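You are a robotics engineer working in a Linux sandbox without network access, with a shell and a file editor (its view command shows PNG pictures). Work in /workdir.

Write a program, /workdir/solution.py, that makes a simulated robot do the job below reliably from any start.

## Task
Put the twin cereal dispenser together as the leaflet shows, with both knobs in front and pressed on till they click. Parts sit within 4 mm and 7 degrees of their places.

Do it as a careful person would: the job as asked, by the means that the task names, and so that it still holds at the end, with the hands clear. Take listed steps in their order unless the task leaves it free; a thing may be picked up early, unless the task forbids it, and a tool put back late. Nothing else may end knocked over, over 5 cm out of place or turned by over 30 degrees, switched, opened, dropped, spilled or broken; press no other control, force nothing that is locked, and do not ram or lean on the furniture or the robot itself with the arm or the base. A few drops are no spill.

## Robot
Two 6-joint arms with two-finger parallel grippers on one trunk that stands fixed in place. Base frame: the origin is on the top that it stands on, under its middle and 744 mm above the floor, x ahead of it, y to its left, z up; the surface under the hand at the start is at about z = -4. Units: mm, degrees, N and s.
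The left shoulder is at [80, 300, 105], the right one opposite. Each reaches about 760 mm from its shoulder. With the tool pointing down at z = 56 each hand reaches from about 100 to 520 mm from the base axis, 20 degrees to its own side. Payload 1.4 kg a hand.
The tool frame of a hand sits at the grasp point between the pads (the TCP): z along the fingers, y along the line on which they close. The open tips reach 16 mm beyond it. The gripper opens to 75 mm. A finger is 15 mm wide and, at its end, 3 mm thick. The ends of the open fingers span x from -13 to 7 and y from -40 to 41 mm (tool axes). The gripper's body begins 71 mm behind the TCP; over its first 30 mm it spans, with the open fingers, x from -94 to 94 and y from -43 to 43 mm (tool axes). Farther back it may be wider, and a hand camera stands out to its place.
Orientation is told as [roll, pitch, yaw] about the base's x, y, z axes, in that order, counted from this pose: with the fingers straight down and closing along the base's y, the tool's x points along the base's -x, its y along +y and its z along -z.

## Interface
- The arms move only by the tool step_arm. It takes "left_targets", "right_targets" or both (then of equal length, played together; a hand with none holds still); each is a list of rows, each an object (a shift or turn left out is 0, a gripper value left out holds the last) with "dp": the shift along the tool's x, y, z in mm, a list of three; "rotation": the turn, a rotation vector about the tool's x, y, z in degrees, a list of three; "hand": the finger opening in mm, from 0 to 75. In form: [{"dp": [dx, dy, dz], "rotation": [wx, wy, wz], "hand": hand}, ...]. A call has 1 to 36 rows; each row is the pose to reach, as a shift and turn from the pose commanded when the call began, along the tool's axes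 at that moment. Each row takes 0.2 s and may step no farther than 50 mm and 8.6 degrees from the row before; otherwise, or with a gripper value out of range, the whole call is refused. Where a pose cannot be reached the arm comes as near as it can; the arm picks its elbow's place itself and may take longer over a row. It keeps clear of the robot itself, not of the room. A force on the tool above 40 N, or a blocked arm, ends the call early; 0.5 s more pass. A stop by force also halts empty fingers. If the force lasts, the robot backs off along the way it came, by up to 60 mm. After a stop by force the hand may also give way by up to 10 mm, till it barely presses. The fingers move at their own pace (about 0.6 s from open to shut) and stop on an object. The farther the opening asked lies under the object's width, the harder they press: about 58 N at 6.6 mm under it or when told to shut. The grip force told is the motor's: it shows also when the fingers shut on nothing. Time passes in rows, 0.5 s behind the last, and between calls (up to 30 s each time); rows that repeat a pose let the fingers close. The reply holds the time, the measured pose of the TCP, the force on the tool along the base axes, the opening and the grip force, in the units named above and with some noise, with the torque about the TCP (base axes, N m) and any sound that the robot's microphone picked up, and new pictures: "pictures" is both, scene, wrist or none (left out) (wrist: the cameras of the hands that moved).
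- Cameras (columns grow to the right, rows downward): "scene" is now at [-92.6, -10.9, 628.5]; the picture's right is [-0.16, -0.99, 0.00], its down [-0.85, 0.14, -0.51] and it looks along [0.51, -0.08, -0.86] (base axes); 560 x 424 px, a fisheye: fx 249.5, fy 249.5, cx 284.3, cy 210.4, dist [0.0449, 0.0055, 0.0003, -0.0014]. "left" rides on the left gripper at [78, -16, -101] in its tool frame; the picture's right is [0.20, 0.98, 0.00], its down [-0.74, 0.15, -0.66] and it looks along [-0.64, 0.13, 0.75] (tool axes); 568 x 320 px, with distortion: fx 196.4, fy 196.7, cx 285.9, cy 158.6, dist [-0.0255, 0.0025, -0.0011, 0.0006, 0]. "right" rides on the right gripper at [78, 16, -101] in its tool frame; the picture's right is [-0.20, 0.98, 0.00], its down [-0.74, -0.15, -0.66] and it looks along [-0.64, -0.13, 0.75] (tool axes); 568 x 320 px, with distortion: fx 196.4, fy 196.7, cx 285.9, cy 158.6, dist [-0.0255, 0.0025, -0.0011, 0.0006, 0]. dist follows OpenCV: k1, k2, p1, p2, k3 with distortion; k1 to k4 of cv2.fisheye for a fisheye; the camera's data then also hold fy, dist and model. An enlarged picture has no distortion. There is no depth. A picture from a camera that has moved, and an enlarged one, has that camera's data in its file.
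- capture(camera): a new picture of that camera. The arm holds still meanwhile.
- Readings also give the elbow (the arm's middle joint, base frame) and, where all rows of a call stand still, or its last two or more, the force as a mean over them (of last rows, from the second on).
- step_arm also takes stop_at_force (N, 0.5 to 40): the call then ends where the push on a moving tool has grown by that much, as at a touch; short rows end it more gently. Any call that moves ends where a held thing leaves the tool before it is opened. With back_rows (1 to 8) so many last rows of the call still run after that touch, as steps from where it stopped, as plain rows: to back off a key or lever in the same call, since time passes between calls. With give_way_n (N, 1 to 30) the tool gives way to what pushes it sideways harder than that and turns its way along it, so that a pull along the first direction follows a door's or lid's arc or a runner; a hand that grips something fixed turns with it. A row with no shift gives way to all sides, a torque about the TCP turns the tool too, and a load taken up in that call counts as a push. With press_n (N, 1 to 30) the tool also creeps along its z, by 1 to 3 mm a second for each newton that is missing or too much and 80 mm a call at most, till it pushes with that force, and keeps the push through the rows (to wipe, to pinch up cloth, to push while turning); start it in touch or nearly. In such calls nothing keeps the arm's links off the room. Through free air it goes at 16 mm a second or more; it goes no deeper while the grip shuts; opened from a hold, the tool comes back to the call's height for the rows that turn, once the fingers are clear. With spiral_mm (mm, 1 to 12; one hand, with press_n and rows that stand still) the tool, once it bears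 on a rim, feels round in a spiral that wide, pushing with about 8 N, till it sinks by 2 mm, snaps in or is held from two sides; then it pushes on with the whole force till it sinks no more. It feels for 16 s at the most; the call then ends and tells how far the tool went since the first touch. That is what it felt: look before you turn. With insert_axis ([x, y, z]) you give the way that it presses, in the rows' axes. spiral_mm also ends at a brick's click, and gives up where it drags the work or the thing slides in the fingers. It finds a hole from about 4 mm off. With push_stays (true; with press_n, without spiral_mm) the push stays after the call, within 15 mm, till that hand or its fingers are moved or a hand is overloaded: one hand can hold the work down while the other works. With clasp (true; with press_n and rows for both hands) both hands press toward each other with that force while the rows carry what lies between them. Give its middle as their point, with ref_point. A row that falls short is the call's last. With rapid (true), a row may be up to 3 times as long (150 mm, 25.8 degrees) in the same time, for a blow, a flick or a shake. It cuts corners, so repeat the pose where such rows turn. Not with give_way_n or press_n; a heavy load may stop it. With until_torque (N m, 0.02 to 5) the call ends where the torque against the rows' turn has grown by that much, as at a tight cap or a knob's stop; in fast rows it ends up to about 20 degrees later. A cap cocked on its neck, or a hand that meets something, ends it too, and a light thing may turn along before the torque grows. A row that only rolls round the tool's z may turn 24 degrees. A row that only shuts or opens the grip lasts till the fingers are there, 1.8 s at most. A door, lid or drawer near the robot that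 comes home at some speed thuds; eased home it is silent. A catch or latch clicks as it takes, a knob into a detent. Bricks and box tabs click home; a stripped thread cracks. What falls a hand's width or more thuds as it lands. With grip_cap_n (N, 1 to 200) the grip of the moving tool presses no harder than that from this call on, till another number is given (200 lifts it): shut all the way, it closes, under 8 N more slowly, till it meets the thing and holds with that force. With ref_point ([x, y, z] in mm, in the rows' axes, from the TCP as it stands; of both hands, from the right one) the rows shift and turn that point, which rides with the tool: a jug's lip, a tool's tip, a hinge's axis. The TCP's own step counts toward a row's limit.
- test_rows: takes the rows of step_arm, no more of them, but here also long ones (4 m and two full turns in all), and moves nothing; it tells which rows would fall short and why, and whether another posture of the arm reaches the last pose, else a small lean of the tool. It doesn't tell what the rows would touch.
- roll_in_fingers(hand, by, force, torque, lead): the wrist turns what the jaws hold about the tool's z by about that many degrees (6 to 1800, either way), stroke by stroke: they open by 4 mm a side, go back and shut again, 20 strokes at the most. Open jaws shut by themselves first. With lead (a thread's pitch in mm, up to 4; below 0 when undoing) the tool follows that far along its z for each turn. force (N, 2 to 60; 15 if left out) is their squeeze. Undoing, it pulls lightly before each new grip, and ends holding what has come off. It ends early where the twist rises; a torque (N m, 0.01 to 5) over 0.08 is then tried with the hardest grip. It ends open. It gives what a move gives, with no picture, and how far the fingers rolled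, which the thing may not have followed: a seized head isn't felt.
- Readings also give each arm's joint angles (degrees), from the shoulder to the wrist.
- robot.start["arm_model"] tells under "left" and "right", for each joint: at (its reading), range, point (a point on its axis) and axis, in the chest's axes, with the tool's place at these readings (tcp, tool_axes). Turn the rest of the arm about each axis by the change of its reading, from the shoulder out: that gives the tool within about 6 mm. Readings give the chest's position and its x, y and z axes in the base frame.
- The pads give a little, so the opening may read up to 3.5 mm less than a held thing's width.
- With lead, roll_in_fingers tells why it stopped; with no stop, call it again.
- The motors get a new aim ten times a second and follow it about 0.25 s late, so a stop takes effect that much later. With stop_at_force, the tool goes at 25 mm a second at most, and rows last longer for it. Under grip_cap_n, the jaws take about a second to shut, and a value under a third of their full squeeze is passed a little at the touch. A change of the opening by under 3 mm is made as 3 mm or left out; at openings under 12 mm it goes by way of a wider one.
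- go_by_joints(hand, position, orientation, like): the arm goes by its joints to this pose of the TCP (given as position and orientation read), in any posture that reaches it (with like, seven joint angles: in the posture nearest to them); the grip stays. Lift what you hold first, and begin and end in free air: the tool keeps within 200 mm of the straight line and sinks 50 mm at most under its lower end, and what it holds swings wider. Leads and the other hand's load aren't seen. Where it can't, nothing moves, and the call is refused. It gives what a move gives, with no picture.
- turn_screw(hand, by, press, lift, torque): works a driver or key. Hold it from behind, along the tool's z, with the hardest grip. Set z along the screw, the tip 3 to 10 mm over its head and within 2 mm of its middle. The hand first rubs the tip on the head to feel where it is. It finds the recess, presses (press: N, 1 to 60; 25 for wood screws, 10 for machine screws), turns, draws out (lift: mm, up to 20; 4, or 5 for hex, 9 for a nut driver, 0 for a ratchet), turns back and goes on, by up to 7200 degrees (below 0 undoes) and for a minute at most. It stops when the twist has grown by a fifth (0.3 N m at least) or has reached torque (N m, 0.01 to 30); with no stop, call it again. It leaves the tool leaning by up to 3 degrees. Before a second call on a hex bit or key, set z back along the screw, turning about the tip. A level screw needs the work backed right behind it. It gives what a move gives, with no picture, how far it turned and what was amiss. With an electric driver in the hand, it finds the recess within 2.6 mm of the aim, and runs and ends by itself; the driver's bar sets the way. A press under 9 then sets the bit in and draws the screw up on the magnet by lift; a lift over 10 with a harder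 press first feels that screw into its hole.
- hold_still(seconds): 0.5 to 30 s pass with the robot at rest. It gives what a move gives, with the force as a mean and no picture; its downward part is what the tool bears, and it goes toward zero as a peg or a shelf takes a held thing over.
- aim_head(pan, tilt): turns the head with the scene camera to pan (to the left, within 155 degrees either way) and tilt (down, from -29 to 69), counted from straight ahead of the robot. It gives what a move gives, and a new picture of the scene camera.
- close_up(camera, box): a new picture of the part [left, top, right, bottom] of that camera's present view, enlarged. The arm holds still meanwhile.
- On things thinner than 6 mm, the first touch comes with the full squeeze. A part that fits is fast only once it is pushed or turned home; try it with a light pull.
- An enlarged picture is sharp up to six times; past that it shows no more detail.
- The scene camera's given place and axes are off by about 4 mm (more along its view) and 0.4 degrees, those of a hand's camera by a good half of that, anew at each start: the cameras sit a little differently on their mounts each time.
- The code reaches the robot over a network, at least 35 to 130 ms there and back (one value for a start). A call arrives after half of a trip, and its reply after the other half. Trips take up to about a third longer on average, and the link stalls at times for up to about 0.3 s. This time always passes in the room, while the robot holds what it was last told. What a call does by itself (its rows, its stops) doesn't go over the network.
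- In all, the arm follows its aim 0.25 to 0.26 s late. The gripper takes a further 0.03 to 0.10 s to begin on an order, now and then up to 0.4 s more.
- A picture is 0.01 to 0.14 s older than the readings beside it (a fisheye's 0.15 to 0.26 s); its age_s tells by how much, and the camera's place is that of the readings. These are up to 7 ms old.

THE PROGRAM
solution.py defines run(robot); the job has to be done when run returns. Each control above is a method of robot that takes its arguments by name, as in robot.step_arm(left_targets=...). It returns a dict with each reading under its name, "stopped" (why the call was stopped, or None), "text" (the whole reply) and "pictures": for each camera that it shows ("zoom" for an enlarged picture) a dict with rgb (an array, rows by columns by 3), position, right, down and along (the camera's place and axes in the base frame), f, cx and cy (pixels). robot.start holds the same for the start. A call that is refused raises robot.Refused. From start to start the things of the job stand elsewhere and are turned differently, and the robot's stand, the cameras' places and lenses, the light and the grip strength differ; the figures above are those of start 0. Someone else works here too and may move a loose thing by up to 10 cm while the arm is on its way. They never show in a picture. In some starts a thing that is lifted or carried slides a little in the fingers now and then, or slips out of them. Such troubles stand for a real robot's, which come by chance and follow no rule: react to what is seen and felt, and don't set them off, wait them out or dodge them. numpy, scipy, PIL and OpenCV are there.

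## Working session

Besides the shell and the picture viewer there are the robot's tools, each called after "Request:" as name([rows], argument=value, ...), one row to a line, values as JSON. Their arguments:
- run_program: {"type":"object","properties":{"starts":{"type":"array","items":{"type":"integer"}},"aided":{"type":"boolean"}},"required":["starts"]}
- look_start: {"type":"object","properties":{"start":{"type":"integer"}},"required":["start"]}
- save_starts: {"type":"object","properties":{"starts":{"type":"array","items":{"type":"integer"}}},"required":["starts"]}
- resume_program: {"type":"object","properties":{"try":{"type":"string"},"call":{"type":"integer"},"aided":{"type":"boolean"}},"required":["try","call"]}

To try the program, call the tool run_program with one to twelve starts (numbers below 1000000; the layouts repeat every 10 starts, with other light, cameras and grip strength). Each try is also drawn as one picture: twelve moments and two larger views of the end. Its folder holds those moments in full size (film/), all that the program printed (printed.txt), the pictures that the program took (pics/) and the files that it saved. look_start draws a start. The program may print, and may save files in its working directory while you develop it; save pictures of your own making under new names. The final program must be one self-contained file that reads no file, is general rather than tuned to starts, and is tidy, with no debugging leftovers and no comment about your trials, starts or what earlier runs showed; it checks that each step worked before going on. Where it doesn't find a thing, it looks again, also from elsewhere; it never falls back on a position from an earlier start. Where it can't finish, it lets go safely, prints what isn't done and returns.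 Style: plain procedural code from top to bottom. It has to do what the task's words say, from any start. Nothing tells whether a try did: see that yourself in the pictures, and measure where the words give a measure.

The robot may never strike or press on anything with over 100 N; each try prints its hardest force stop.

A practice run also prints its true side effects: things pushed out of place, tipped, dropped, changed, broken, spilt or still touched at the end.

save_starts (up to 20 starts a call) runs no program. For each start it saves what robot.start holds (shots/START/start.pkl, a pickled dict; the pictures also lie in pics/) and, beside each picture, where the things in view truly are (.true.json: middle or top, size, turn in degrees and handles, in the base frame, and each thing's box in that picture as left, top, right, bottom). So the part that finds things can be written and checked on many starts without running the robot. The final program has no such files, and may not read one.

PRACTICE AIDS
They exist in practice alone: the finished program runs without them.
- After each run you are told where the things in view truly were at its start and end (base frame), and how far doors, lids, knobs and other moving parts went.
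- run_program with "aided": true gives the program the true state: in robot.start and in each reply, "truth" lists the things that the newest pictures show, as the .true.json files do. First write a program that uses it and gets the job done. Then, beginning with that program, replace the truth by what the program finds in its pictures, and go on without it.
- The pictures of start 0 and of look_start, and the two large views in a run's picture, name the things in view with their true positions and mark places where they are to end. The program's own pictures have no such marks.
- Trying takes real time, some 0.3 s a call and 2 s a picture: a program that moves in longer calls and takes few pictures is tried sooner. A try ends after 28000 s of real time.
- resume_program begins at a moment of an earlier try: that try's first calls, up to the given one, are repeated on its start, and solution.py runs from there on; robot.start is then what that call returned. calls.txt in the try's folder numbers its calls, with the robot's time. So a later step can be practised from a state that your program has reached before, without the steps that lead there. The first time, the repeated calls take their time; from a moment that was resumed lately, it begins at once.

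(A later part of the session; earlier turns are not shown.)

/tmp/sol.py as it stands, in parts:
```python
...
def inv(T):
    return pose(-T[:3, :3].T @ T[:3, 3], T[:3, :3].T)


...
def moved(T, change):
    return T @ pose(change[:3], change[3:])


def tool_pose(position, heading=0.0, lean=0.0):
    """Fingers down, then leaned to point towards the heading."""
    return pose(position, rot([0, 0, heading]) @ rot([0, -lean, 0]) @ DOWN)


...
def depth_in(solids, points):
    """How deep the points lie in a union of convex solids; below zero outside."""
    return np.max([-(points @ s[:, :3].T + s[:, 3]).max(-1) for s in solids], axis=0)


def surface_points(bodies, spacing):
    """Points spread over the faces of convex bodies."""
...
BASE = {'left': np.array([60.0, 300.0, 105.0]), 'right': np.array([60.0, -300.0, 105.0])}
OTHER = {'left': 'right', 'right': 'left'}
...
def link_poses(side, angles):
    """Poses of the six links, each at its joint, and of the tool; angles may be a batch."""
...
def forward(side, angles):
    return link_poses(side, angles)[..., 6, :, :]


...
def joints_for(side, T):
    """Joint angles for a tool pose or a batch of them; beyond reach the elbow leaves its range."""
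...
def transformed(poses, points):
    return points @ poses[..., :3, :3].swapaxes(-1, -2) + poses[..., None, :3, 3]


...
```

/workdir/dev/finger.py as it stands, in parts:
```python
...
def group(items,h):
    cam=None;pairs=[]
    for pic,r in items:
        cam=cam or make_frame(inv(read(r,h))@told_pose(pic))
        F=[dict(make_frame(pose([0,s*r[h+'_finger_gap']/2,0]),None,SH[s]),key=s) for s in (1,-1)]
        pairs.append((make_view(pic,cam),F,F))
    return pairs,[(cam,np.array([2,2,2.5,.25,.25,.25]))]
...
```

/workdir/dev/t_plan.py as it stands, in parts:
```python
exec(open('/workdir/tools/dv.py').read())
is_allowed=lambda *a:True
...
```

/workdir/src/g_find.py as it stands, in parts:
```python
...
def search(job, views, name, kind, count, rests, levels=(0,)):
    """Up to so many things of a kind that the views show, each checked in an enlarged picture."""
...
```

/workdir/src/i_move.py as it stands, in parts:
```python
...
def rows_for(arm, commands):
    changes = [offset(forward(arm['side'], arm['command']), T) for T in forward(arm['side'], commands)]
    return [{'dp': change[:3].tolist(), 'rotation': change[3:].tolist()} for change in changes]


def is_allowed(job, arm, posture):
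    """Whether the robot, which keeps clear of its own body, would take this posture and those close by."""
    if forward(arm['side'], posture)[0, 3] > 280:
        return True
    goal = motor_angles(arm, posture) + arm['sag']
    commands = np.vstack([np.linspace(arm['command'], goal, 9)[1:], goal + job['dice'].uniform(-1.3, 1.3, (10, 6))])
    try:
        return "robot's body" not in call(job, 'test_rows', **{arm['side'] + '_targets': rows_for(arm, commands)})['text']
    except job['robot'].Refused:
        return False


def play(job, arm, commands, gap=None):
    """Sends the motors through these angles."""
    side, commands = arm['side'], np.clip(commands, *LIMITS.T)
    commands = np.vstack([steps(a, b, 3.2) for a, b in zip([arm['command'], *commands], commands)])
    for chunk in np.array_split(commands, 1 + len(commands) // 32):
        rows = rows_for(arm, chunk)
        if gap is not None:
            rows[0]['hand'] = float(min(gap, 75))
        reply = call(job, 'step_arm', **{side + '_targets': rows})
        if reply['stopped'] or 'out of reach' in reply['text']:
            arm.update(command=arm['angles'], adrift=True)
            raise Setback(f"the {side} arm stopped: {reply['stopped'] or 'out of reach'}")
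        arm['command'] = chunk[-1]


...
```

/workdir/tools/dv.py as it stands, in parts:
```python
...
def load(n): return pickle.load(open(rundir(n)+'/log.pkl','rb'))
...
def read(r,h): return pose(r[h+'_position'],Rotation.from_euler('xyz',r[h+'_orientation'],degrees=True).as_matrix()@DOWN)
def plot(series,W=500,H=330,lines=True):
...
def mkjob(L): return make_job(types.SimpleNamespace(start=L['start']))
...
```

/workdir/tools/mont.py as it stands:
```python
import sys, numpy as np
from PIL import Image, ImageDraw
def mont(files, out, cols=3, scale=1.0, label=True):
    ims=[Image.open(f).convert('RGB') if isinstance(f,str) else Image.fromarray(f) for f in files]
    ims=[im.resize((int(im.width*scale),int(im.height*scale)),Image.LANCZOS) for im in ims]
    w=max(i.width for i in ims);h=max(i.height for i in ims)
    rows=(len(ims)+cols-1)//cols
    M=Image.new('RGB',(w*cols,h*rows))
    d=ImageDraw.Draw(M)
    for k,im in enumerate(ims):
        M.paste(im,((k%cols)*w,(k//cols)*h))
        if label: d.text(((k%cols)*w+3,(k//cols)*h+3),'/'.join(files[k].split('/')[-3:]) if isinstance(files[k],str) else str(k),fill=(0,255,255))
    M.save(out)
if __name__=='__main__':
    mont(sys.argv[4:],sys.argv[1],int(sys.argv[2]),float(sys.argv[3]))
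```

```bash
cd /workdir && cat src/d_fit.py; cat tools/dv.py; cat dev/m0.py tools/mk.sh tools/n.sh
```

```text
# ---------------------------------------------------------------- fitting shapes to pictures

def make_frame(T, parent=None, shape=None):
    return {'T': T, 'parent': parent, 'shape': shape}


def lineage(frame):
    return [] if frame is None else [frame] + lineage(frame['parent'])


def where(frame):
    return np.eye(4) if frame is None else where(frame['parent']) @ frame['T']


def attach(frame, parent):
    frame.update(T=inv(where(parent)) @ where(frame), parent=parent)


def told_pose(picture):
    axes = np.c_[picture['right'], picture['down'], picture['along']]
    return pose(picture['position'], Rotation.from_matrix(axes).as_matrix())


def make_view(picture, camera):
    """A picture with its camera's frame and its slopes of brightness and colour."""
    rgb = cv2.GaussianBlur(np.asarray(picture['rgb'], np.float32), (0, 0), 0.9)
    mixed = rgb @ np.float32([[0.33, 0.7, 0.35], [0.34, -0.7, 0.35], [0.33, 0, -0.7]])
    level = 8 * (cv2.GaussianBlur(mixed[..., 0], (0, 0), 6)[..., None] + 25)
    slopes = [cv2.Sobel(mixed, cv2.CV_32F, *order) / level for order in ((1, 0), (0, 1))]
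    return dict(picture, camera=camera, smooth=rgb, slopes=slopes, size=np.array(rgb.shape[1::-1]))


def project(view, points):
    """Pixels of points given in the world."""
    p = apply(inv(where(view['camera'])), points)
    xy = p[..., :2] / np.maximum(p[..., 2:], 1.0)
    r = np.maximum(norm(xy, axis=-1, keepdims=True), 1e-9)
    if view.get('model') == 'fisheye':
        a = np.arctan(r)
        xy = xy * a * np.polyval(list(view['dist'])[::-1] + [1], a * a) / r
    elif 'dist' in view:
        k1, k2, p1, p2, k3 = view['dist']
        r2, skew = np.minimum(r * r, 5), np.array([p2, p1])
        xy = xy * (np.polyval([k3, k2, k1, 1], r2) + 2 * (np.clip(xy, -3, 3) @ skew)[..., None]) + r2 * skew
    return xy * [view['f'], view.get('fy', view['f'])] + [view['cx'], view['cy']]


def in_picture(view, pixels, border=3):
    return ((pixels > border) & (pixels < view['size'] - 1 - border)).all(-1)


def hidden(frame, points, eye, grown):
    """Which points the frame's shape, grown by so much, hides from the eye."""
    back = inv(where(frame))
    points, eye = apply(back, points), apply(back, eye)
    result = np.zeros(len(points), bool)
    for solid in (frame['shape']['solids'][k] for k in frame['shape']['opaque']):
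        start = points @ solid[:, :3].T + solid[:, 3] - grown
        rate = (eye - points) @ solid[:, :3].T + 1e-9
        enters = np.where(rate < 0, -start / rate, 0).max(1, initial=0)
        leaves = np.where(rate > 0, -start / rate, 1).min(1, initial=1)
        result |= enters < leaves
    return result


def visible_edges(view, frame, blockers=()):
    """Edge samples in view: world points, pixels, outward normals, and which form an outline."""
    shape, T = frame['shape'], where(frame)
    eye = where(view['camera'])[:3, 3]
    sight = apply(inv(T), eye) - shape['point']
    front1, front2 = (shape['n1'] * sight).sum(1) > 0, (shape['n2'] * sight).sum(1) > 0
    sharp = (shape['n1'] * shape['n2']).sum(1) < 0.82
    chosen = np.flatnonzero((front1 != front2) | (front1 & sharp))
    points = apply(T, shape['point'][chosen])
    pixels = project(view, points)
    run = project(view, points + 0.1 * shape['tangent'][chosen] @ T[:3, :3].T) - pixels
    length = norm(run, axis=1) + 1e-9
    normals = run[:, ::-1] * [1, -1] / length[:, None]
    outward = project(view, points + 0.1 * (shape['n1'] + shape['n2'])[chosen] @ T[:3, :3].T) - pixels
    normals *= np.where((outward * normals).sum(1) < 0, -1, 1)[:, None]
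    keep = in_picture(view, pixels) & (length > 0.03 * view['f'] / norm(points - eye, axis=1))
    keep &= ~hidden(frame, points, eye, -0.2)
    for other in blockers:
        if other is not frame:
            keep[keep] = ~hidden(other, points[keep], eye, other['shape'].get('grown', -0.2))
    return points[keep], pixels[keep], normals[keep], (front1 != front2)[chosen][keep]


def sample(image, pixels):
    pixels = pixels.astype(np.float32)
    return cv2.remap(image, pixels[..., 0], pixels[..., 1], cv2.INTER_LINEAR)


def edges_nearby(view, pixels, normals, reach, count=5):
    """Offsets and strengths of the clearest edges that cross each normal."""
    steps = np.arange(-reach, reach + 1)
    line = pixels[:, None] + steps[:, None] * normals[:, None]
    tangents = normals[:, ::-1] * [1, -1]
    gx, gy = (np.mean([sample(slope, line + s * tangents[:, None]) for s in (-2, 0, 2)], axis=0)
              for slope in view['slopes'])
    nx, ny = normals.T[..., None, None]
    across, lengthwise = norm(gx * nx + gy * ny, axis=2), norm(gx * ny - gy * nx, axis=2)
    before, here, after = across[:, :-2], across[:, 1:-1], across[:, 2:]
    bend = np.maximum(2 * here - before - after, 1e-9)
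    power = np.clip(np.minimum(here - 1.5 * lengthwise[:, 1:-1], 4 * bend), 0, None)
    power = power * ((here > before) & (here >= after))
    best = np.argsort(-power, axis=1)[:, :count]
    power = np.take_along_axis(power, best, 1)
    places = np.take_along_axis(steps[1:-1] + np.clip((after - before) / (2 * bend), -1, 1), best, 1)
    return places, 0.7 * power ** 2 / (power ** 2 + 0.012 ** 2) + 0.3 * power / (power + 0.06)


def pixel_rates(view, frame, points, pixels, free):
    """How the pixels move with each free coordinate, per unit of its spread."""
    per_mm = np.stack([(project(view, points + 0.01 * axis) - pixels) * 100 for axis in np.eye(3)], axis=2)
    columns = []
    for loose, spread in free:
        sign = sum(f is loose for f in lineage(frame)) - sum(f is loose for f in lineage(view['camera']))
        T = where(loose)
        shifts = np.broadcast_to(T[:3, :3], (len(points), 3, 3))
        turns = np.radians(np.cross(T[:3, :3].T, (points - T[:3, 3])[:, None])).transpose(0, 2, 1)
        columns.append(sign * per_mm @ np.concatenate([shifts, turns], axis=2) @ spread)
    return np.concatenate(columns, axis=2)


def gather_edges(views, frames, free, blockers, width):
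    """For all samples: rates, offsets and strengths of edges nearby, in units of their precision."""
    rows = []
    for view, (index, frame) in itertools.product(views, enumerate(frames)):
        points, pixels, normals, outline = visible_edges(view, frame, blockers)
        if len(points) < 4:
            continue
        rates = np.einsum('na,nak->nk', normals, pixel_rates(view, frame, points, pixels, free))
        scale = view['f'] / apply(inv(where(view['camera'])), points)[:, 2:]
        unit = np.hypot(0.5, 0.3 * scale)
        reach = np.percentile(width * norm(rates, axis=1) + 4 * unit[:, 0], 80)
        places, strength = edges_nearby(view, pixels, normals, int(np.clip(reach, 5, 70)))
        weight = np.where(outline, 1.0, 0.6) * frame['shape']['spacing'] / 12
        rows.append((rates / unit, places / unit, strength, weight, np.full(len(points), index)))
    return [np.concatenate(column) for column in zip(*rows)]


def settle_on_edges(edges, here, guesses, blur):
    """Draws each guess to the edges near it, ever more sharply; gives the best one."""
    rates, places, strength, weight, _ = edges
    for sigma in np.r_[np.geomspace(max(blur, 1.2), 1.2, 9), 1.2, 1.2]:
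        shift = (guesses - here) @ rates.T
        match = strength * np.exp(-0.5 * ((places - shift[..., None]) / sigma) ** 2)
        share = match ** 2 / (0.03 + (match ** 2).sum(2, keepdims=True)) * (weight[:, None] * 1.2 / sigma)
        stiffness = (rates.T * share.sum(2)[:, None]) @ rates
        pull = (share * places).sum(2) @ rates + stiffness @ here
        stiffness += np.eye(len(here))
        guesses = np.linalg.solve(stiffness, pull[..., None])[..., 0]
    best = np.argmax(3 * match.max(2) @ weight - 0.5 * (guesses ** 2).sum(1))
    return guesses[best], match[best].max(1), stiffness[best]


def fit(views, frames, free, blockers=(), tries=40):
    """Moves the free frames, each within its spread, till the shapes' edges lie on the pictures'.

    Gives the share of each shape's visible edges that were found, and each free frame's covariance.
    """
    free = [(frame, np.diag(spread) if np.ndim(spread) == 1 else spread) for frame, spread in free]
    origins = [frame['T'] for frame, _ in free]
    here = np.zeros(6 * len(free))
    for width, count in ((2.5, tries), (0.6, tries // 3), (0.0, 0)) if tries else ((0.0, 0),):
        edges = gather_edges(views, frames, free, blockers, width)
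        if not edges:
            return np.zeros(len(frames)), [spread @ spread.T for _, spread in free]
        guesses = here + 0.4 * width * np.random.default_rng(count).normal(size=(count + 1, len(here)))
        guesses[0] = here
        blur = 0.2 * width * np.median(norm(edges[0], axis=1))
        here, match, stiffness = settle_on_edges(edges, here, guesses, blur)
        for (frame, spread), origin, change in zip(free, origins, here.reshape(-1, 6)):
            frame['T'] = moved(origin, spread @ change)
    weight, index = edges[3:]
    found = np.bincount(index, weight * match, len(frames)) / (np.bincount(index, weight, len(frames)) + 0.5)
    left = np.linalg.inv(stiffness).reshape(len(free), 6, len(free), 6)
    return found, [spread @ left[k, :, k] @ spread.T for k, (_, spread) in enumerate(free)]
import pickle,sys,glob,json,time
sys.path.insert(0,'/workdir/tools')
from mont import mont
from PIL import Image
for f in sorted(glob.glob('/workdir/src/*.py')): exec(compile(open(f).read(),f,'exec'))
np.set_printoptions(precision=2,suppress=True,linewidth=200,floatmode='fixed',sign=' ')
def rundir(n): return glob.glob("/workdir/runs/"+("%03d_start%d"%n if isinstance(n,tuple) else f"{int(n):03d}_*"))[0]
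def load(n): return pickle.load(open(rundir(n)+'/log.pkl','rb'))
def picfile(f):
    c=json.load(open(f[:-4]+'.json'));c['rgb']=np.array(Image.open(f).convert('RGB'));return c
def draw(view,frames,blockers=(),s=1.0,gamma=.8,crop=None):
    im=cv2.resize(np.asarray(view['rgb']),None,fx=s,fy=s,interpolation=cv2.INTER_CUBIC)
    im=(255*(im/255)**gamma).astype(np.uint8)
    allp=[]
    for fr in frames:
        P,px,n,o=visible_edges(view,fr,blockers)
        for p,oo in zip(px,o):
            q=(p+.5)*s-.5;allp.append(q)
            cv2.circle(im,(int(round(q[0]*16)),int(round(q[1]*16))),14,(0,255,255) if oo else (255,0,255),-1,cv2.LINE_AA,4)
    if crop and allp:
        c=((np.min(allp,0)+np.max(allp,0))/2).astype(int);x0=max(0,c[0]-crop[0]//2);y0=max(0,c[1]-crop[1]//2)
        im=im[y0:y0+crop[1],x0:x0+crop[0]]
    return im
def read(r,h): return pose(r[h+'_position'],Rotation.from_euler('xyz',r[h+'_orientation'],degrees=True).as_matrix()@DOWN)
def plot(series,W=500,H=330,lines=True):
    im=np.full((H,W,3),255,np.uint8);A=np.vstack([np.c_[x,y] for x,y in series]);lo,hi=A.min(0),A.max(0)+1e-6
    cols=[(255,0,0),(0,150,0),(0,0,255),(200,120,0),(150,0,150),(0,150,150)]
    for k,(x,y) in enumerate(series):
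        P=((np.c_[x,y]-lo)/(hi-lo)*[W-20,40-H]+[10,H-20]).astype(np.int32)
        if lines: cv2.polylines(im,[P],False,cols[k%6],1,cv2.LINE_AA)
        for p in P: cv2.circle(im,tuple(int(v) for v in p),2,cols[k%6],-1)
    cv2.putText(im,f'x {lo[0]:.1f}..{hi[0]:.1f} y {lo[1]:.1f}..{hi[1]:.1f}',(20,H-4),0,.45,(0,0,0))
    return im
import types,re
_w=open('/workdir/dev/wrap.py').read();exec(_w[_w.index('def snap'):_w.index('def checkpoint')])
def mkjob(L): return make_job(types.SimpleNamespace(start=L['start']))
def unpack(job,f,when='after'):
    restore(job,f[when])
    return [make_view(dict(v,rgb=cv2.imdecode(v['jpg'],1)),job['cameras'][v['cam']]['camera']) for v in f['views']]
def showfits(run,ns,out='v/a.png',cols=2,s=1.4,when='after',gamma=.6,raw=False):
    L=load(run);job=mkjob(L);ims=[]
    for n in ns:
        f=[f for f in L['fits'] if f['n']==n][-1]
        for v in unpack(job,f,when): ims.append(draw(v,[] if raw else job['things'],everything(job),s=s*(.8 if v['size'][1]>400 else 1),gamma=gamma))
    mont(ims,out,cols)
def dev_run(robot): final_run(robot)
#!/bin/bash
# mk.sh main.py [rundir call]
cd /workdir; cat src/*.py > /tmp/sol.py
grep -q '^def run(' /tmp/sol.py && echo "final_run=run" >> /tmp/sol.py
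cat dev/wrap.py >> /tmp/sol.py
if [ -n "$2" ]; then python3 -c "
import pickle,base64
L=pickle.load(open('runs/$2/log.pkl','rb'))
print('STATE,CAMS=pickle.loads(base64.b64decode(%r))'%base64.b64encode(pickle.dumps((L['ck'][$3],{n:dict(p,rgb=None,size=p['rgb'].shape[:2]) for n,p in L['start']['pictures'].items()}))))" >> /tmp/sol.py; fi
cat $1 >> /tmp/sol.py; python3 -c "exec(open('/tmp/sol.py').read())" && cp /tmp/sol.py solution.py
#!/bin/bash
cut -c1-170 /workdir/runs/$1*/notes.txt | sed 's/  */ /g;s/\[ /[/g' | grep -v "${2:-zzzz}"
```

```bash
cd /workdir && cat dev/wrap.py; cat > /tmp/a.py <<'E'
exec(open('/workdir/tools/dv.py').read())
for s in (102,108,125):
    L=load((17,s))
    for n,c,kw,r,arms in L['log']:
        if c=='step_arm' and 'out of reach' in r['text']:
            t=r['text']; i=t.index('out of reach')
            side=[k for k in kw][0][:-8]
            print(s,n,side,len(kw[side+'_targets']),np.round(r[side+'_position']),np.round(r[side+'_joint angles']),repr(t[max(0,i-200):i+250]))
E
python3 /tmp/a.py
```

```text
# ======== DEV
import pickle,time,traceback,base64,os
np.set_printoptions(precision=2,suppress=True,linewidth=200)
DEV=dict(n=0,t=0,log=[],notes=[],fits=[],ck={},truth=None)
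def note(*a):
    DEV['notes'].append('%d %.0fs '%(DEV['n'],DEV['t'])+' '.join('%.2f'%x if isinstance(x,float) else str(x) for x in a))
_call=call
def call(job,control,**k):
    DEV['n']+=1;r=_call(job,control,**k);DEV['t']=r.get('time',DEV['t']);DEV['job']=job
    for p in r.get('pictures',{}).values(): p['n']=DEV['n']
    DEV['log'].append((DEV['n'],control,k,{a:b for a,b in r.items() if a!='pictures'},{h:dict(command=a['command'],angles=a['angles'],sag=a['sag'].copy(),errors=a['errors'].copy()) for h,a in job['arms'].items()}))
    extra={a:b for a,b in r.items() if 'sound' in a or 'heard' in a}
    if r['stopped'] or extra: note('REPLY',control,r['stopped'],extra)
    return r
def snap(job):
    ev=everything(job);ix=lambda f:next((i for i,g in enumerate(ev) if g is f),None)
    return dict(things=[{**{k:v for k,v in t.items() if k not in('shape','view','parent','seat')},'parent':ix(t['parent'])} for t in job['things']],
        arms={h:{k:(ix(v) if k=='load' else np.copy(v) if isinstance(v,np.ndarray) else v) for k,v in a.items() if k not in('hand','fingers','links')} for h,a in job['arms'].items()},
        cams={n:v['camera']['T'] for n,v in job['cameras'].items()},fix=[(f['T'],f['shape']['bodies']) for f in job['fixtures']])
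def restore(job,s):
    job['things']=[dict(t,shape=SHAPES[t['kind']]) for t in s['things']];ev=everything(job)
    for t in job['things']: t['parent']=None if t['parent'] is None else ev[t['parent']]
    job['stand']=next((t for t in job['things'] if t['kind']=='stand'),job['stand'])
    for h,a in job['arms'].items():
        a.update({k:np.copy(v) if isinstance(v,np.ndarray) else v for k,v in s['arms'][h].items()});a['load']=None if a['load'] is None else ev[a['load']];place_arm(a)
    for n,T in s['cams'].items(): job['cameras'][n]['camera']['T']=T
    job['fixtures']=[make_frame(T,None,make_shape(b,200)) for T,b in s['fix']]
def checkpoint(job,name): DEV['ck'][DEV['n']]=snap(job);note('CHECKPOINT',name)
def packview(job,v):
    return dict({k:v[k] for k in('f','fy','cx','cy','dist','model','n') if k in v},cam=next(n for n,c in job['cameras'].items() if c['camera'] is v['camera']),jpg=cv2.imencode('.jpg',np.asarray(v['rgb']),[1,96])[1])
_measure=measure
def measure(job,views,subjects,*a,**k):
    s0=snap(job);H={h:x['hand']['T'] for h,x in job['arms'].items()};T0=subjects[0][0]['T']
    ok=_measure(job,views,subjects,*a,**k)
    DEV['fits'].append(dict(n=DEV['n'],views=[packview(job,v) for v in views],before=s0,after=snap(job),subjects=[(next((i for i,t in enumerate(job['things']) if t is f),None),sp) for f,sp in subjects],ok=ok))
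    note('  measure',subjects[0][0]['kind'],ok,float(DEV['found'][0]),'d',offset(T0,subjects[0][0]['T']).round(1),*[(h[0]+str(offset(H[h],x['hand']['T']).round(1))) for h,x in job['arms'].items() if x['hand']['T'] is not H[h]])
    return ok
_fit=fit
def fit(views,frames,free,*a,**k):
    T0=free[0][0]['T'];r=_fit(views,frames,free,*a,**k);DEV['found']=r[0]
    if free[0][0]['shape'] is None: note('  camfit',r[0],offset(T0,free[0][0]['T']))
    return r
_best_fit=best_fit
def best_fit(job,view,thing,*a):
    r=_best_fit(job,view,thing,*a)
    if view.get('n')==DEV['n']: note('  best_fit',thing['kind'],float(r),thing['T'][:3,3].round(),round(bearing(thing['T'][:,0])),thing['T'][2,:3].round())
    return r
_glide=glide
def glide(job,arm,start,goal,tol):
    n=DEV['n'];_glide(job,arm,start,goal,tol);note('  glide',DEV['n']-n,(arm['hand']['T']-goal)[:3,3],'sag',arm['sag'])
_set_gap=set_gap
def set_gap(job,arm,gap,*a,**k):
    _set_gap(job,arm,gap,*a,**k);note('  gap',gap,arm['gap'])
def vs_truth(job):
    for t in job['robot'].start.get('truth',[])[:11]:
        n=t['name'].split()[-1];G=pose(t['centre'][:2]+[RESTS[n][0][2,3]],[0,0,t['yaw']+90])@pose([9.4 if n=='wheel' else 0,0,0])
        e=min((offset(G,where(x)) for x in job['things'] if x['kind']==n),key=lambda e:norm(e[:3]),default=None)
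        if e is None or norm(e[:3])>14 or abs(wrapped(e[5],period(n,RESTS[n][0])))>6: note('WRONG',n,t['centre'],e)
def run(robot):
    t0=time.time()
    try: dev_run(robot)
    except Exception: note('EXC',traceback.format_exc()[-900:])
    finally:
        note('real %.0f cpu %.0f'%(time.time()-t0,time.process_time()))
        open('notes.txt','w').write('\n'.join(DEV['notes'])+'\n')
        pickle.dump(dict(start=DEV.get('start',robot.start),**{k:DEV[k] for k in('log','fits','ck')}),open('log.pkl','wb'))
        print('\n'.join(l for l in DEV['notes'] if any(w in l for w in('EXC','WRONG')))[-700:])
import types
def resume(robot):
    st=robot.start;robot_=types.SimpleNamespace(start=dict(st,pictures={n:dict(p,rgb=np.zeros(p['size']+(3,),np.uint8)) for n,p in CAMS.items()}))
    DEV['start']=robot_.start;job=make_job(robot_);job['robot']=robot;restore(job,STATE);take_readings(job,st);return job
102 403 left 19 [ 127.00 -192.00   70.00] [ 82.00  35.00   0.00  73.00  44.00  85.00 -10.00] "0.3, 1.6, 0.3]\nleft_wrist_torque: [0.01, 0.01, 0.02]\nleft_finger_gap: 41.2\nleft_grip_force: 0.1\nleft_joint angles: [81.6, 35.1, 0.0, 72.8, 44.5, 85.4, -9.8]\nleft_elbow: [85.1, 130.1, 321.1]\nleft hand out of reach, approached as far as the arm can: row 19 (row 19: the arm would meet the robot's body; short by 6.0 mm and 1.0 degrees)\nright_position: [282.3, -297.2, 427.6]\nright_orientation: [13.7, -80.7, -12.3]\nright_wrist_force: [0.3, 1.1, -0.2]\nr"
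102 465 right 27 [ 126.00 -206.00   64.00] [ 30.00 -19.00   0.00 137.00  71.00  82.00  36.00] "1.0]\nright_wrist_torque: [-0.02, -0.01, 0.05]\nright_finger_gap: 55.0\nright_grip_force: 0.0\nright_joint angles: [29.5, -18.6, 0.0, 137.4, 71.0, 81.8, 35.5]\nright_elbow: [3.9, -332.0, 355.1]\nright hand out of reach, approached as far as the arm can: row 27 (row 27: the arm would meet the robot's body; short by 9.0 mm and 2.0 degrees)\nright joints allow a turn about the tool's z of: [0.0, -40.0]\nchest position: [0.2, -0.0, 104.9]\nchest axes: [[1.0, "
102 534 right 28 [ 121.00 -207.00   63.00] [ 34.00 -23.00   0.00 139.00  70.00  84.00  40.00] "0.2]\nright_wrist_torque: [0.01, 0.04, 0.05]\nright_finger_gap: 55.0\nright_grip_force: 0.1\nright_joint angles: [33.5, -23.2, 0.0, 139.3, 70.3, 84.5, 39.5]\nright_elbow: [-10.0, -345.8, 348.0]\nright hand out of reach, approached as far as the arm can: row 28 (row 28: the arm would meet the robot's body; short by 7.0 mm and 2.0 degrees)\nright joints allow a turn about the tool's z of: [0.0, -40.0]\nchest position: [0.2, -0.0, 104.9]\nchest axes: [[1.0, "
102 755 right 28 [ 122.00 -208.00   61.00] [ 32.00 -21.00   0.00 139.00  70.00  84.00  38.00] "0.7]\nright_wrist_torque: [0.02, -0.01, 0.02]\nright_finger_gap: 55.0\nright_grip_force: 0.1\nright_joint angles: [31.8, -20.6, 0.0, 138.8, 70.5, 83.5, 37.6]\nright_elbow: [-2.0, -337.9, 352.0]\nright hand out of reach, approached as far as the arm can: row 28 (row 28: the arm would meet the robot's body; short by 6.0 mm and 2.0 degrees)\nright joints allow a turn about the tool's z of: [0.0, -40.0]\nchest position: [0.2, -0.0, 104.9]\nchest axes: [[1.0, "
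102 946 right 27 [ 122.00 -208.00   61.00] [ 32.00 -21.00   0.00 139.00  70.00  83.00  38.00] ".3]\nright_wrist_torque: [-0.01, -0.02, 0.02]\nright_finger_gap: 55.0\nright_grip_force: 0.2\nright_joint angles: [31.6, -20.8, 0.0, 139.0, 70.3, 83.4, 37.6]\nright_elbow: [-3.0, -339.2, 352.1]\nright hand out of reach, approached as far as the arm can: row 27 (row 27: the arm would meet the robot's body; short by 6.0 mm and 2.0 degrees)\nright joints allow a turn about the tool's z of: [0.0, -40.0]\nchest position: [0.2, -0.0, 104.9]\nchest axes: [[1.0, "
102 1420 right 27 [ 124.00 -208.00   61.00] [ 30.00 -18.00   0.00 138.00  71.00  82.00  36.00] "0.3]\nright_wrist_torque: [-0.02, -0.01, 0.01]\nright_finger_gap: 55.0\nright_grip_force: 0.1\nright_joint angles: [30.4, -18.4, 0.0, 138.2, 70.6, 82.5, 35.9]\nright_elbow: [5.0, -331.9, 355.0]\nright hand out of reach, approached as far as the arm can: row 27 (row 27: the arm would meet the robot's body; short by 8.0 mm and 2.0 degrees)\nright joints allow a turn about the tool's z of: [0.0, -40.0]\nchest position: [0.2, -0.0, 104.9]\nchest axes: [[1.0, "
102 2026 right 27 [ 124.00 -207.00   62.00] [ 30.00 -18.00   0.00 138.00  71.00  82.00  36.00] "1.2]\nright_wrist_torque: [-0.02, -0.03, 0.04]\nright_finger_gap: 55.0\nright_grip_force: 0.1\nright_joint angles: [30.4, -18.1, 0.0, 137.8, 71.0, 82.3, 36.0]\nright_elbow: [6.9, -330.7, 356.2]\nright hand out of reach, approached as far as the arm can: row 27 (row 27: the arm would meet the robot's body; short by 8.0 mm and 2.0 degrees)\nright joints allow a turn about the tool's z of: [0.0, -40.0]\nchest position: [0.2, -0.0, 104.9]\nchest axes: [[1.0, "
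102 2240 right 27 [ 121.00 -210.00   60.00] [ 32.00 -21.00   0.00 139.00  70.00  84.00  38.00] ".2]\nright_wrist_torque: [-0.01, -0.01, 0.05]\nright_finger_gap: 55.0\nright_grip_force: 0.1\nright_joint angles: [32.2, -20.6, 0.0, 139.1, 70.5, 84.2, 37.9]\nright_elbow: [-1.9, -339.1, 351.9]\nright hand out of reach, approached as far as the arm can: row 27 (row 27: the arm would meet the robot's body; short by 5.0 mm and 1.0 degrees)\nright joints allow a turn about the tool's z of: [0.0, -40.0]\nchest position: [0.2, -0.0, 104.9]\nchest axes: [[1.0, "
102 2426 right 27 [ 123.00 -207.00   61.00] [ 31.00 -21.00   0.00 139.00  70.00  83.00  38.00] ".0]\nright_wrist_torque: [-0.01, 0.01, -0.01]\nright_finger_gap: 55.0\nright_grip_force: 0.1\nright_joint angles: [31.4, -21.3, 0.0, 139.0, 70.0, 83.1, 37.6]\nright_elbow: [-4.8, -339.1, 350.9]\nright hand out of reach, approached as far as the arm can: row 27 (row 27: the arm would meet the robot's body; short by 9.0 mm and 2.0 degrees)\nright joints allow a turn about the tool's z of: [0.0, -40.0]\nchest position: [0.2, -0.0, 104.9]\nchest axes: [[1.0, "
102 2895 right 28 [ 122.00 -208.00   60.00] [ 32.00 -21.00   0.00 139.00  70.00  83.00  38.00] ", 0.8]\nright_wrist_torque: [0.0, 0.0, -0.03]\nright_finger_gap: 55.0\nright_grip_force: 0.0\nright_joint angles: [31.5, -20.8, 0.0, 139.1, 70.2, 83.3, 37.9]\nright_elbow: [-3.0, -339.0, 352.2]\nright hand out of reach, approached as far as the arm can: row 28 (row 28: the arm would meet the robot's body; short by 7.0 mm and 2.0 degrees)\nright joints allow a turn about the tool's z of: [0.0, -40.0]\nchest position: [0.2, -0.0, 104.9]\nchest axes: [[1.0, "
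108 556 right 9 [ 275.00 -359.00   75.00] [-21.00 -49.00   0.00 155.00  25.00  81.00  -6.00] "\nright_wrist_torque: [-0.02, -0.04, 0.04]\nright_finger_gap: 42.8\nright_grip_force: 0.0\nright_joint angles: [-20.6, -49.1, 0.0, 155.4, 25.2, 81.3, -5.7]\nright_elbow: [-108.2, -237.1, 277.9]\nright hand out of reach, approached as far as the arm can: row 2 (row 2: the arm would meet the robot's body; short by 7.0 mm and 2.0 degrees)\nright joints allow a turn about the tool's z of: [140.0, -120.0]\nchest position: [0.1, -0.1, 104.9]\nchest axes: [[1.0,"
108 558 right 6 [ 273.00 -358.00   74.00] [-21.00 -49.00   0.00 156.00  26.00  81.00  -6.00] "8]\nright_wrist_torque: [0.0, -0.03, 0.02]\nright_finger_gap: 42.8\nright_grip_force: 0.0\nright_joint angles: [-20.6, -49.3, 0.0, 155.5, 25.9, 81.4, -5.7]\nright_elbow: [-108.8, -237.1, 277.1]\nright hand out of reach, approached as far as the arm can: row 1 (row 1: the arm would meet the robot's body; short by 8.0 mm and 1.0 degrees)\nright joints allow a turn about the tool's z of: [140.0, 0.0]\nchest position: [0.1, -0.1, 104.9]\nchest axes: [[1.0, 0."
108 570 right 10 [ 270.00 -364.00   72.00] [-23.00 -52.00   0.00 158.00  24.00  80.00  -7.00] "]\nright_wrist_torque: [0.01, -0.04, 0.06]\nright_finger_gap: 42.8\nright_grip_force: 0.0\nright_joint angles: [-23.0, -52.2, 0.0, 157.7, 24.5, 80.0, -7.1]\nright_elbow: [-114.0, -226.0, 267.0]\nright hand out of reach, approached as far as the arm can: row 1 (row 1: the arm would meet the robot's body; short by 4.0 mm and 0.0 degrees)\nright joints allow a turn about the tool's z of: [140.0, -120.0]\nchest position: [0.1, -0.1, 104.9]\nchest axes: [[1.0,"
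108 572 right 6 [ 270.00 -364.00   72.00] [-23.00 -52.00   0.00 158.00  24.00  80.00  -7.00] "right_wrist_torque: [-0.01, -0.02, -0.01]\nright_finger_gap: 42.8\nright_grip_force: 0.0\nright_joint angles: [-23.0, -52.1, 0.0, 157.7, 24.5, 80.0, -7.2]\nright_elbow: [-113.0, -225.9, 267.2]\nright hand out of reach, approached as far as the arm can: row 1 (row 1: the arm would meet the robot's body; short by 10.0 mm and 1.0 degrees)\nright joints allow a turn about the tool's z of: [140.0, -120.0]\nchest position: [0.1, -0.1, 104.9]\nchest axes: [[1.0"
108 582 right 27 [ 272.00 -360.00   82.00] [-22.00 -52.00   0.00 156.00  26.00  80.00  -7.00] "8]\nright_wrist_torque: [0.01, 0.01, 0.03]\nright_finger_gap: 42.8\nright_grip_force: 0.0\nright_joint angles: [-21.7, -52.3, 0.0, 155.7, 26.2, 80.5, -6.8]\nright_elbow: [-114.9, -229.9, 265.9]\nright hand out of reach, approached as far as the arm can: row 27 (row 27: the arm would meet the robot's body; short by 11.0 mm and 1.0 degrees)\nright joints allow a turn about the tool's z of: [140.0, -120.0]\nchest position: [0.1, -0.1, 104.9]\nchest axes: [[1"
108 630 right 9 [ 272.00 -361.00   72.00] [-20.00 -40.00   0.00 148.00  32.00  83.00  -6.00] ".1]\nright_wrist_torque: [0.0, -0.01, 0.06]\nright_finger_gap: 42.8\nright_grip_force: 0.1\nright_joint angles: [-19.8, -39.6, 0.0, 148.5, 32.1, 83.4, -6.4]\nright_elbow: [-80.0, -250.1, 308.0]\nright hand out of reach, approached as far as the arm can: row 2 (row 2: the arm would meet the robot's body; short by 5.0 mm and 0.0 degrees)\nright joints allow a turn about the tool's z of: [140.0, -120.0]\nchest position: [0.1, -0.1, 104.9]\nchest axes: [[1.0,"
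108 632 right 7 [ 272.00 -361.00   72.00] [-20.00 -40.00   0.00 148.00  32.00  83.00  -6.00] ".2]\nright_wrist_torque: [0.0, -0.03, 0.02]\nright_finger_gap: 42.8\nright_grip_force: 0.1\nright_joint angles: [-19.8, -39.8, 0.0, 148.5, 32.2, 83.3, -6.4]\nright_elbow: [-80.0, -250.1, 308.0]\nright hand out of reach, approached as far as the arm can: row 1 (row 1: the arm would meet the robot's body; short by 10.0 mm and 1.0 degrees)\nright joints allow a turn about the tool's z of: [140.0, 0.0]\nchest position: [0.1, -0.1, 104.9]\nchest axes: [[1.0, 0"
125 332 left 10 [ 212.00  336.00   38.00] [-11.00  -9.00   0.00 134.00  59.00  91.00  -5.00] "4, 0.0, 0.3]\nleft_wrist_torque: [0.02, 0.03, 0.04]\nleft_finger_gap: 42.1\nleft_grip_force: 0.1\nleft_joint angles: [-11.2, -8.8, 0.0, 133.7, 58.7, 90.7, -4.8]\nleft_elbow: [40.1, 296.0, 365.9]\nleft hand out of reach, approached as far as the arm can: row 10 (row 10: the arm would meet the robot's body; short by 3.0 mm and 0.0 degrees)\nright_position: [278.3, -293.1, 433.0]\nright_orientation: [-15.7, -81.1, 16.8]\nright_wrist_force: [-0.2, 0.0, -1.0]\n"
```

```bash
cd /workdir && cat > /tmp/a.py <<'E'
exec(open('/workdir/tools/dv.py').read())
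L=load((17,102))
k=0;import collections
C=collections.Counter()
for n,c,kw,r,arms in L['log']:
    if c=='test_rows':
        side=[k for k in kw][0][:-8]
        C[side,"body" in r['text']]+=1
        if n<465 and k<6 and n%5==0: print(n,side,r.get('time'),repr(r['text'][:600]));k+=1
print(C,[k for k in r])
E
python3 /tmp/a.py; tools/n.sh 017_start102 'glide\|best_fit\|camfit\|measure' | grep 'plan\|SETB' | head -30
```

```text
120 left None 'every row is in reach'
355 left None 'every row is in reach'
360 left None 'every row is in reach'
365 right None 'every row is in reach'
370 left None "left hand would fall short: row 8, 9, 10, 11, 15, 17 (row 8: the arm would meet the robot's body; short by 5.0 mm and 1.0 degrees; another posture of the arm reaches the last pose)"
375 left None 'every row is in reach'
Counter({('left', False): 1407, ('right', False): 579, ('left', True): 309, ('right', True): 154}) ['stopped', 'text', 'time', 'left_position', 'left_orientation', 'left_wrist_force', 'left_wrist_torque', 'left_finger_gap', 'left_grip_force', 'left_joint angles', 'left_elbow', 'right_position', 'right_orientation', 'right_wrist_force', 'right_wrist_torque', 'right_finger_gap', 'right_grip_force', 'right_joint angles', 'right_elbow', 'chest position', 'chest axes', 'head pan, tilt', 'truth']
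64 103s plan chute left 8.13 25.00 [238. 219.] [388. 125. 95.]
122 180s plan chute right -0.17 25.00 [193. -78.] [373. -4. 95.]
171 255s plan wheel left 8.46 25.00 [373. 332.] [388. 125. 140.]
221 325s plan wheel left 6.69 30.00 [165. -153.] [373. -3. 140.]
275 412s plan knob left 7.55 45.00 [356. 422.] [341. 131. 141.]
280 424s SETBACK a knob is not where it was
299 433s plan knob left 7.68 45.00 [434. 443.] [341. 131. 141.]
401 536s plan knob left -3.54 27.50 [117. -205.] [216. -110. 17.]
403 560s SETBACK the left arm stopped: out of reach
464 573s plan knob right 1.12 10.00 [117. -205.] [155. -29. 17.]
465 592s SETBACK the right arm stopped: out of reach
533 602s plan knob right -5.17 5.00 [117. -205.] [211. -176. 17.]
534 626s SETBACK the right arm stopped: out of reach
754 636s plan knob right -11.81 7.50 [117. -205.] [234. -193. 17.]
755 720s SETBACK the right arm stopped: out of reach
945 729s plan knob right -10.55 7.50 [117. -205.] [233. 13. 17.]
946 799s SETBACK the right arm stopped: out of reach
1419 808s plan knob right -19.71 10.00 [117. -205.] [175. -177. 17.]
1420 958s SETBACK the right arm stopped: out of reach
2025 967s plan knob right -28.85 10.00 [117. -205.] [172. -58. 17.]
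2026 1118s SETBACK the right arm stopped: out of reach
2239 1128s plan knob right -22.51 7.50 [117. -205.] [146. -110. 17.]
2240 1189s SETBACK the right arm stopped: out of reach
2425 1198s plan knob right -26.13 7.50 [117. -205.] [197. -80. 17.]
2426 1258s SETBACK the right arm stopped: out of reach
2894 1267s plan knob right -30.27 7.50 [117. -205.] [201. -18. 17.]
2895 1406s SETBACK the right arm stopped: out of reach
2896 1409s SETBACK final a knob could not be seated
```

```bash
cd /workdir && ls runs; ls dev tools; cat dev/t_plan.py
```

```text
002_start0
003_start3
004_start3
005_start3
006_start0
006_start26
006_start7
007_start0
008_start0
009_start0
010_start0
011_start0
012_start1
012_start2
012_start3
013_start2
013_start3
013_start4
013_start5
013_start8
013_start9
014_start1
015_start1
015_start2
015_start3
016_start101
016_start102
016_start104
016_start106
016_start107
016_start108
017_start102
017_start106
017_start107
017_start108
017_start110
017_start113
017_start125
017_start129
dev:
armfit.py
armfit2.py
armfit3.py
bundle.py
cue.py
exp1.py
exp2.py
exp3.py
exp4.py
exphead.py
finger.py
hop.py
kin0.py
knobfits.pkl
knobviews.py
kp.py
m0.py
m1.py
m2.py
m3.py
m4.py
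models.py
shapefit.py
t1.py
t10.py
t11.py
t12.py
t2.py
t3.py
t4.py
t5.py
t6.py
t7.py
t8.py
t9.py
t_find.py
t_plan.py
views.pkl
wrap.py

tools:
dv.py
ed.py
ld.py
mk.sh
mont.py
n.sh
exec(open('/workdir/tools/dv.py').read())
is_allowed=lambda *a:True
def layout(s):
    st=pickle.load(open(f'shots/{s}/start.pkl','rb'));job=make_job(types.SimpleNamespace(start=st))
    tr=json.load(open(glob.glob(f'shots/{s}/pics/*scene*.true.json')[0]))['things']
    for t in tr[:11]:
        n=t['name'].split()[-1];job['things'].append(dict(make_frame(pose(t['centre'][:2]+[RESTS[n][0][2,3]],[0,0,t['yaw']+90])@pose([9.4 if n=='wheel' else 0,0,0]),None,SHAPES[n]),kind=n))
    job['stand']=job['things'][0]
    b=min((t for t in tr if 'box' in t['name']),key=lambda t:t['centre'][1]);T=pose(b['centre'][:2]+[0],[0,0,b['yaw']+90])
    for xs,ys in (((-110,900),(-1500,1500)),((-1900,900),(-900,-95)),((-1900,900),(1130,1900))): job['fixtures'].append(make_frame(T,None,make_shape([box(xs,ys,(0,1200))],300)))
    for a in job['arms'].values(): a['angles']=joints_for(a['side'],tool_pose([280,BASE[a['side']][1],440],0,82));place_arm(a)
    return job
def chain(job,thing,seat):
    out=''
    for _ in range(6):
        p=plan_next_move(job,thing,seat)
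        if p is None: return out+'FAIL'
        p['grasp']=GRASPS[thing['kind']][0][p['grasp']]
        out+='%s%d/%d'%(p['arm']['side'][0],np.degrees(np.arctan2(p['grasp'][0,2]+p['grasp'][1,2],-p['grasp'][2,2])),p['merit'])
        thing.update(T=p['seat']['T'],parent=p['seat']['parent'])
        if thing['parent']: return out
        out+='>'
    return out+'LOOP'
if __name__=='__main__':
  for s in range(10):
    job=layout(s);t0=time.time();o=[]
    for kind in SEATS:
        o.append(kind[0].upper())
        for _ in range(2):
            seat=free_seats(job,kind)[0];side=apply(inv(job['stand']['T']),where(seat)[:3,3])[1]
            thing=max(loose_parts(job,kind),key=lambda t:side*t['T'][1,3]);o.append(chain(job,thing,seat));thing.update(T=seat['T'],parent=seat['parent'])
    print(s,*o,'%ds'%(time.time()-t0))
```

```bash
cd /workdir && cat > dev/t13.py <<'E'
exec(open('/workdir/tools/dv.py').read())
D={'left':[],'right':[]}
import collections;W=collections.Counter()
for d in sorted(glob.glob('/workdir/runs/01[3-9]*')):
    try: L=pickle.load(open(d+'/log.pkl','rb'))
    except Exception: continue
    for n,c,kw,r,arms in L['log']:
        if c=='test_rows':
            side=[k for k in kw][0][:-8];t=r['text']
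            m=re.search(r'fall short: row ([\d, ]+)',t);bad=[int(x) for x in m.group(1).replace(' ','').split(',') if x] if m else []
            W[re.sub(r'[\d.]+(, )?','',t)]+=1
            if bad and 'body' not in t: continue
            T0=forward(side,arms[side]['command'])
            for k,row in enumerate(kw[side+'_targets']):
                if k>=7: D[side].append(np.r_[joints_for(side,moved(T0,np.r_[row['dp'],row['rotation']])),k+1 in bad,len(bad),k+1>max(bad+[0])])
for k,v in W.most_common(8): print(v,k)
D={s:np.array(v) for s,v in D.items()};pickle.dump(D,open('/workdir/dev/body.pkl','wb'))
for s,v in D.items(): print(s,len(v),v[:,6].sum(),np.bincount(v[:,7].astype(int))//11)
E
python3 dev/t13.py
```

```text
11158 every row is in reach
1787 left hand would fall short: row  (row : the arm would meet the robot's body; short by  mm and  degrees; no clear posture reaches the last pose from here)
1018 left hand would fall short: row  (row : the arm would meet the robot's body; short by  mm and  degrees; no clear posture reaches the last pose from here; it does with the tool turned by [-] degrees about the base axes)
731 left hand would fall short: row  (row : the arm would meet the robot's body; short by  mm and  degrees; no clear posture reaches the last pose from here; it does with the tool turned by [--] degrees about the base axes)
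561 left hand would fall short: row  (row : the arm would meet the robot's body; short by  mm and  degrees; another posture of the arm reaches the last pose)
263 right hand would fall short: row  (row : the arm would meet the robot's body; short by  mm and  degrees; another posture of the arm reaches the last pose)
252 right hand would fall short: row  (row : the arm would meet the robot's body; short by  mm and  degrees; no clear posture reaches the last pose from here)
186 right hand would fall short: row  (row : the arm would meet the robot's body; short by  mm and  degrees; no clear posture reaches the last pose from here; it does with the tool turned by [-] degrees about the base axes)
left 141592 42191.0 [ 8483   236   104    84    99    84    57    51    37    66   191  3377     3]
right 39215 6644.0 [ 2675    71    55    62    78    58    50    34    23    31    34   394]
```

```bash
cd /workdir && cat > /tmp/a.py <<'E'
exec(open('/workdir/tools/dv.py').read())
D=pickle.load(open('/workdir/dev/body.pkl','rb'))
ims=[]
for s,v in D.items():
    v=v[::7]
    Lk=link_poses(s,v[:,:6]);b=v[:,6]>0
    w=Lk[:,4,:3,3];t=Lk[:,6,:3,3]
    ims.append(plot([(w[~b,1],w[~b,0]),(w[b,1],w[b,0])][::1],lines=False))
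    ims.append(plot([(v[~b,1],v[~b,2]),(v[b,1],v[b,2])],lines=False))
mont(ims,'v/a.png',2)
E
python3 /tmp/a.py; python3 -c "import sklearn" ; python3 -c "import torch"
```

```text
Traceback (most recent call last):
  File "<string>", line 1, in <module>
    import sklearn
ModuleNotFoundError: No module named 'sklearn'
Traceback (most recent call last):
  File "<string>", line 1, in <module>
    import torch
ModuleNotFoundError: No module named 'torch'
```

View /workdir/v/a.png

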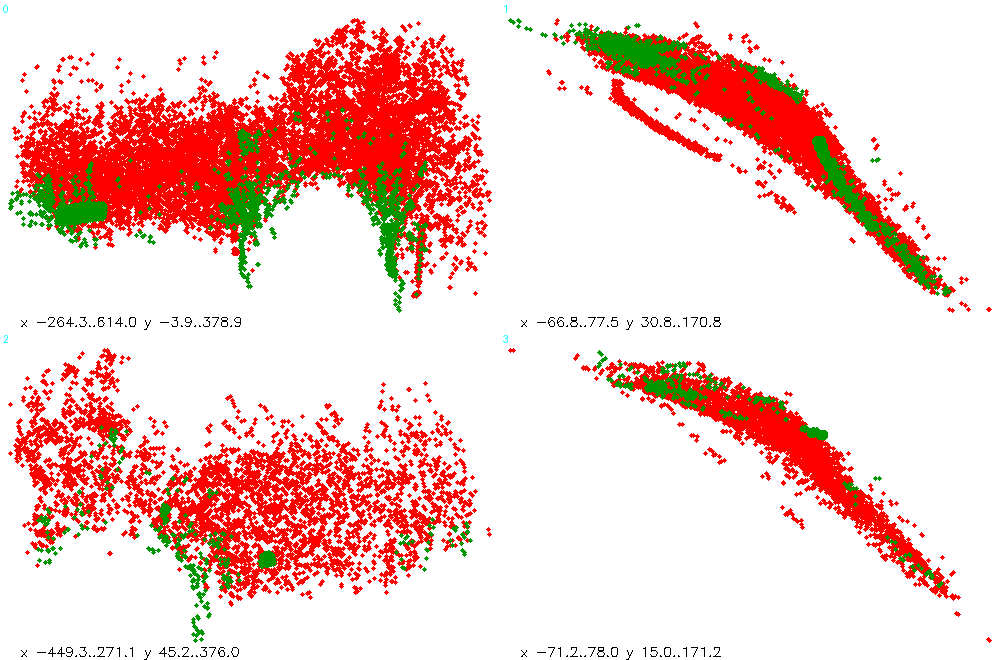

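```bash
cd /workdir && cat > dev/t14.py <<'E'
exec(open('/workdir/tools/dv.py').read())
D=pickle.load(open('/workdir/dev/body.pkl','rb'))
L=load((17,102));job=mkjob(L)
out={}
for s,v in D.items():
    v=v[::9 if s=='left' else 4];arm=job['arms'][s]
    Lk=link_poses(s,v[:,:6]);b=v[:,6]>0
    hb=arm['hand']['shape']['bodies']
    mov={'cam':(6,surface_points(hb[:1],12)),'palm':(6,surface_points(hb[1:3],12)),'motor':(6,surface_points(hb[3:],12)),
         'fing':(6,np.vstack([f['shape']['corners']+[0,sg*37,0] for f,sg in zip(arm['fingers'],(1,-1))])),
         'l3':(3,arm['links'][3]['shape']['surface']),'l2':(2,arm['links'][2]['shape']['surface']),'l1':(1,arm['links'][1]['shape']['surface'])}
    O=OTHER[s];Lo=link_poses(O,joints_for(O,tool_pose([280,BASE[O][1],440],0,82)))
    fix={'base':(arm['links'][0]['shape'],Lk[:,0]),'upper':(arm['links'][1]['shape'],Lk[:,1]),'trunk':(job['fixtures'][0]['shape'],np.eye(4)),
         'obase':(arm['links'][0]['shape'],Lo[0]),'oupper':(arm['links'][1]['shape'],Lo[1]),'plate':(job['fixtures'][1 if s=='left' else 2]['shape'],np.eye(4))}
    F={}
    for a,(k,P) in mov.items():
        W=transformed(Lk[:,k],P)
        for f,(sh,T) in fix.items():
            if k<=2 and f in('base','upper','plate'): continue
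            loc=transformed(np.linalg.inv(T),W)
            F[a+'-'+f]=np.concatenate([(-depth_in(sh['solids'],c)).min(-1) for c in np.array_split(loc,30)])
    out[s]=(v,F)
pickle.dump(out,open('/workdir/dev/bodyF.pkl','wb'))
E
python3 dev/t14.py; cat > /tmp/a.py <<'E'
import pickle,numpy as np
np.set_printoptions(precision=2,suppress=True,linewidth=200)
o=pickle.load(open('/workdir/dev/bodyF.pkl','rb'))
v=np.vstack([o[s][0] for s in o]);F={k:np.concatenate([o[s][1][k] for s in o]) for k in o['left'][1]};b=v[:,6]>0
left=np.ones(len(b),bool)
print(len(b),b.sum())
for it in range(8):
    best=max(((b&left&(f<t)).sum()-3*(~b&left&(f<t)).sum(),k,t) for k,f in F.items() for t in range(0,160,2))
    _,k,t=best;m=left&(F[k]<t);print(k,t,(m&b).sum(),(m&~b).sum(),'good pct',np.percentile(F[k][~b],[0,.1,1]));left&=~m
print((left&b).sum())
E
python3 /tmp/a.py
```

```text
25537 6370
l2-trunk 20 3321 446 good pct [-6.83  1.85 13.53]
fing-plate 8 1221 367 good pct [-2.5  -1.51  3.01]
palm-base 4 13 0 good pct [ 4.49 10.17 16.76]
cam-base 4 11 1 good pct [ 3.52  7.3  13.18]
motor-upper 26 5 1 good pct [25.48 36.49 47.33]
fing-oupper 0 2 0 good pct [-6.71  4.13 16.2 ]
fing-base 2 23 7 good pct [-2.92  3.86  8.96]
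motor-base 26 1 0 good pct [24.34 36.42 47.02]
1773
```

```bash
cd /workdir && for r in 013_start2 015_start2 016_start102; do echo $r; tools/n.sh $r 'glide\|best_fit\|camfit\|measure' | grep 'plan knob\|SETB\|seated knob' | head -14; done; python3 - <<'E'
import json,glob
for s in (2,12):
    for f in glob.glob(f'/workdir/shots/{s}/pics/*scene*.true.json'):
        print([(t['name'],t['centre'],t['yaw']) for t in json.load(open(f))['things'] if 'knob' in t['name']])
E
```

```text
013_start2
015_start2
700 471s SETBACK a knob lies so that no hand can take it
1030 558s SETBACK a knob lies so that no hand can take it
1351 648s SETBACK a knob lies so that no hand can take it
1619 744s SETBACK a knob lies so that no hand can take it
1910 821s SETBACK final row 18 goes too far
016_start102
424 481s plan knob left -3.53 27.50 [112. -206.] [185. 25. 17.]
426 505s SETBACK the left arm stopped: out of reach
1060 522s SETBACK a knob lies so that no hand can take it
1740 668s SETBACK a knob lies so that no hand can take it
1971 812s plan knob right -6.31 10.00 [112. -206.] [234. -120. 17.]
1972 871s SETBACK the right arm stopped: out of reach
2603 884s SETBACK a knob lies so that no hand can take it
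3328 1016s SETBACK a knob lies so that no hand can take it
3968 1132s SETBACK a knob lies so that no hand can take it
4626 1255s SETBACK a knob lies so that no hand can take it
5370 1377s SETBACK a knob lies so that no hand can take it
5957 1507s SETBACK a knob lies so that no hand can take it
6513 1616s SETBACK a knob lies so that no hand can take it
7137 1721s SETBACK a knob lies so that no hand can take it
[('dispenser knob', [350.0, 422.0, 13.0], -102.0), ('dispenser knob', [114.0, -204.0, 13.0], -94.0)]
[('dispenser knob', [350.0, 422.0, 11.0], -102.0), ('dispenser knob', [114.0, -204.0, 11.0], -94.0)]cut: '/workdir/runs/013_start2*/notes.txt': No such file or directory
```

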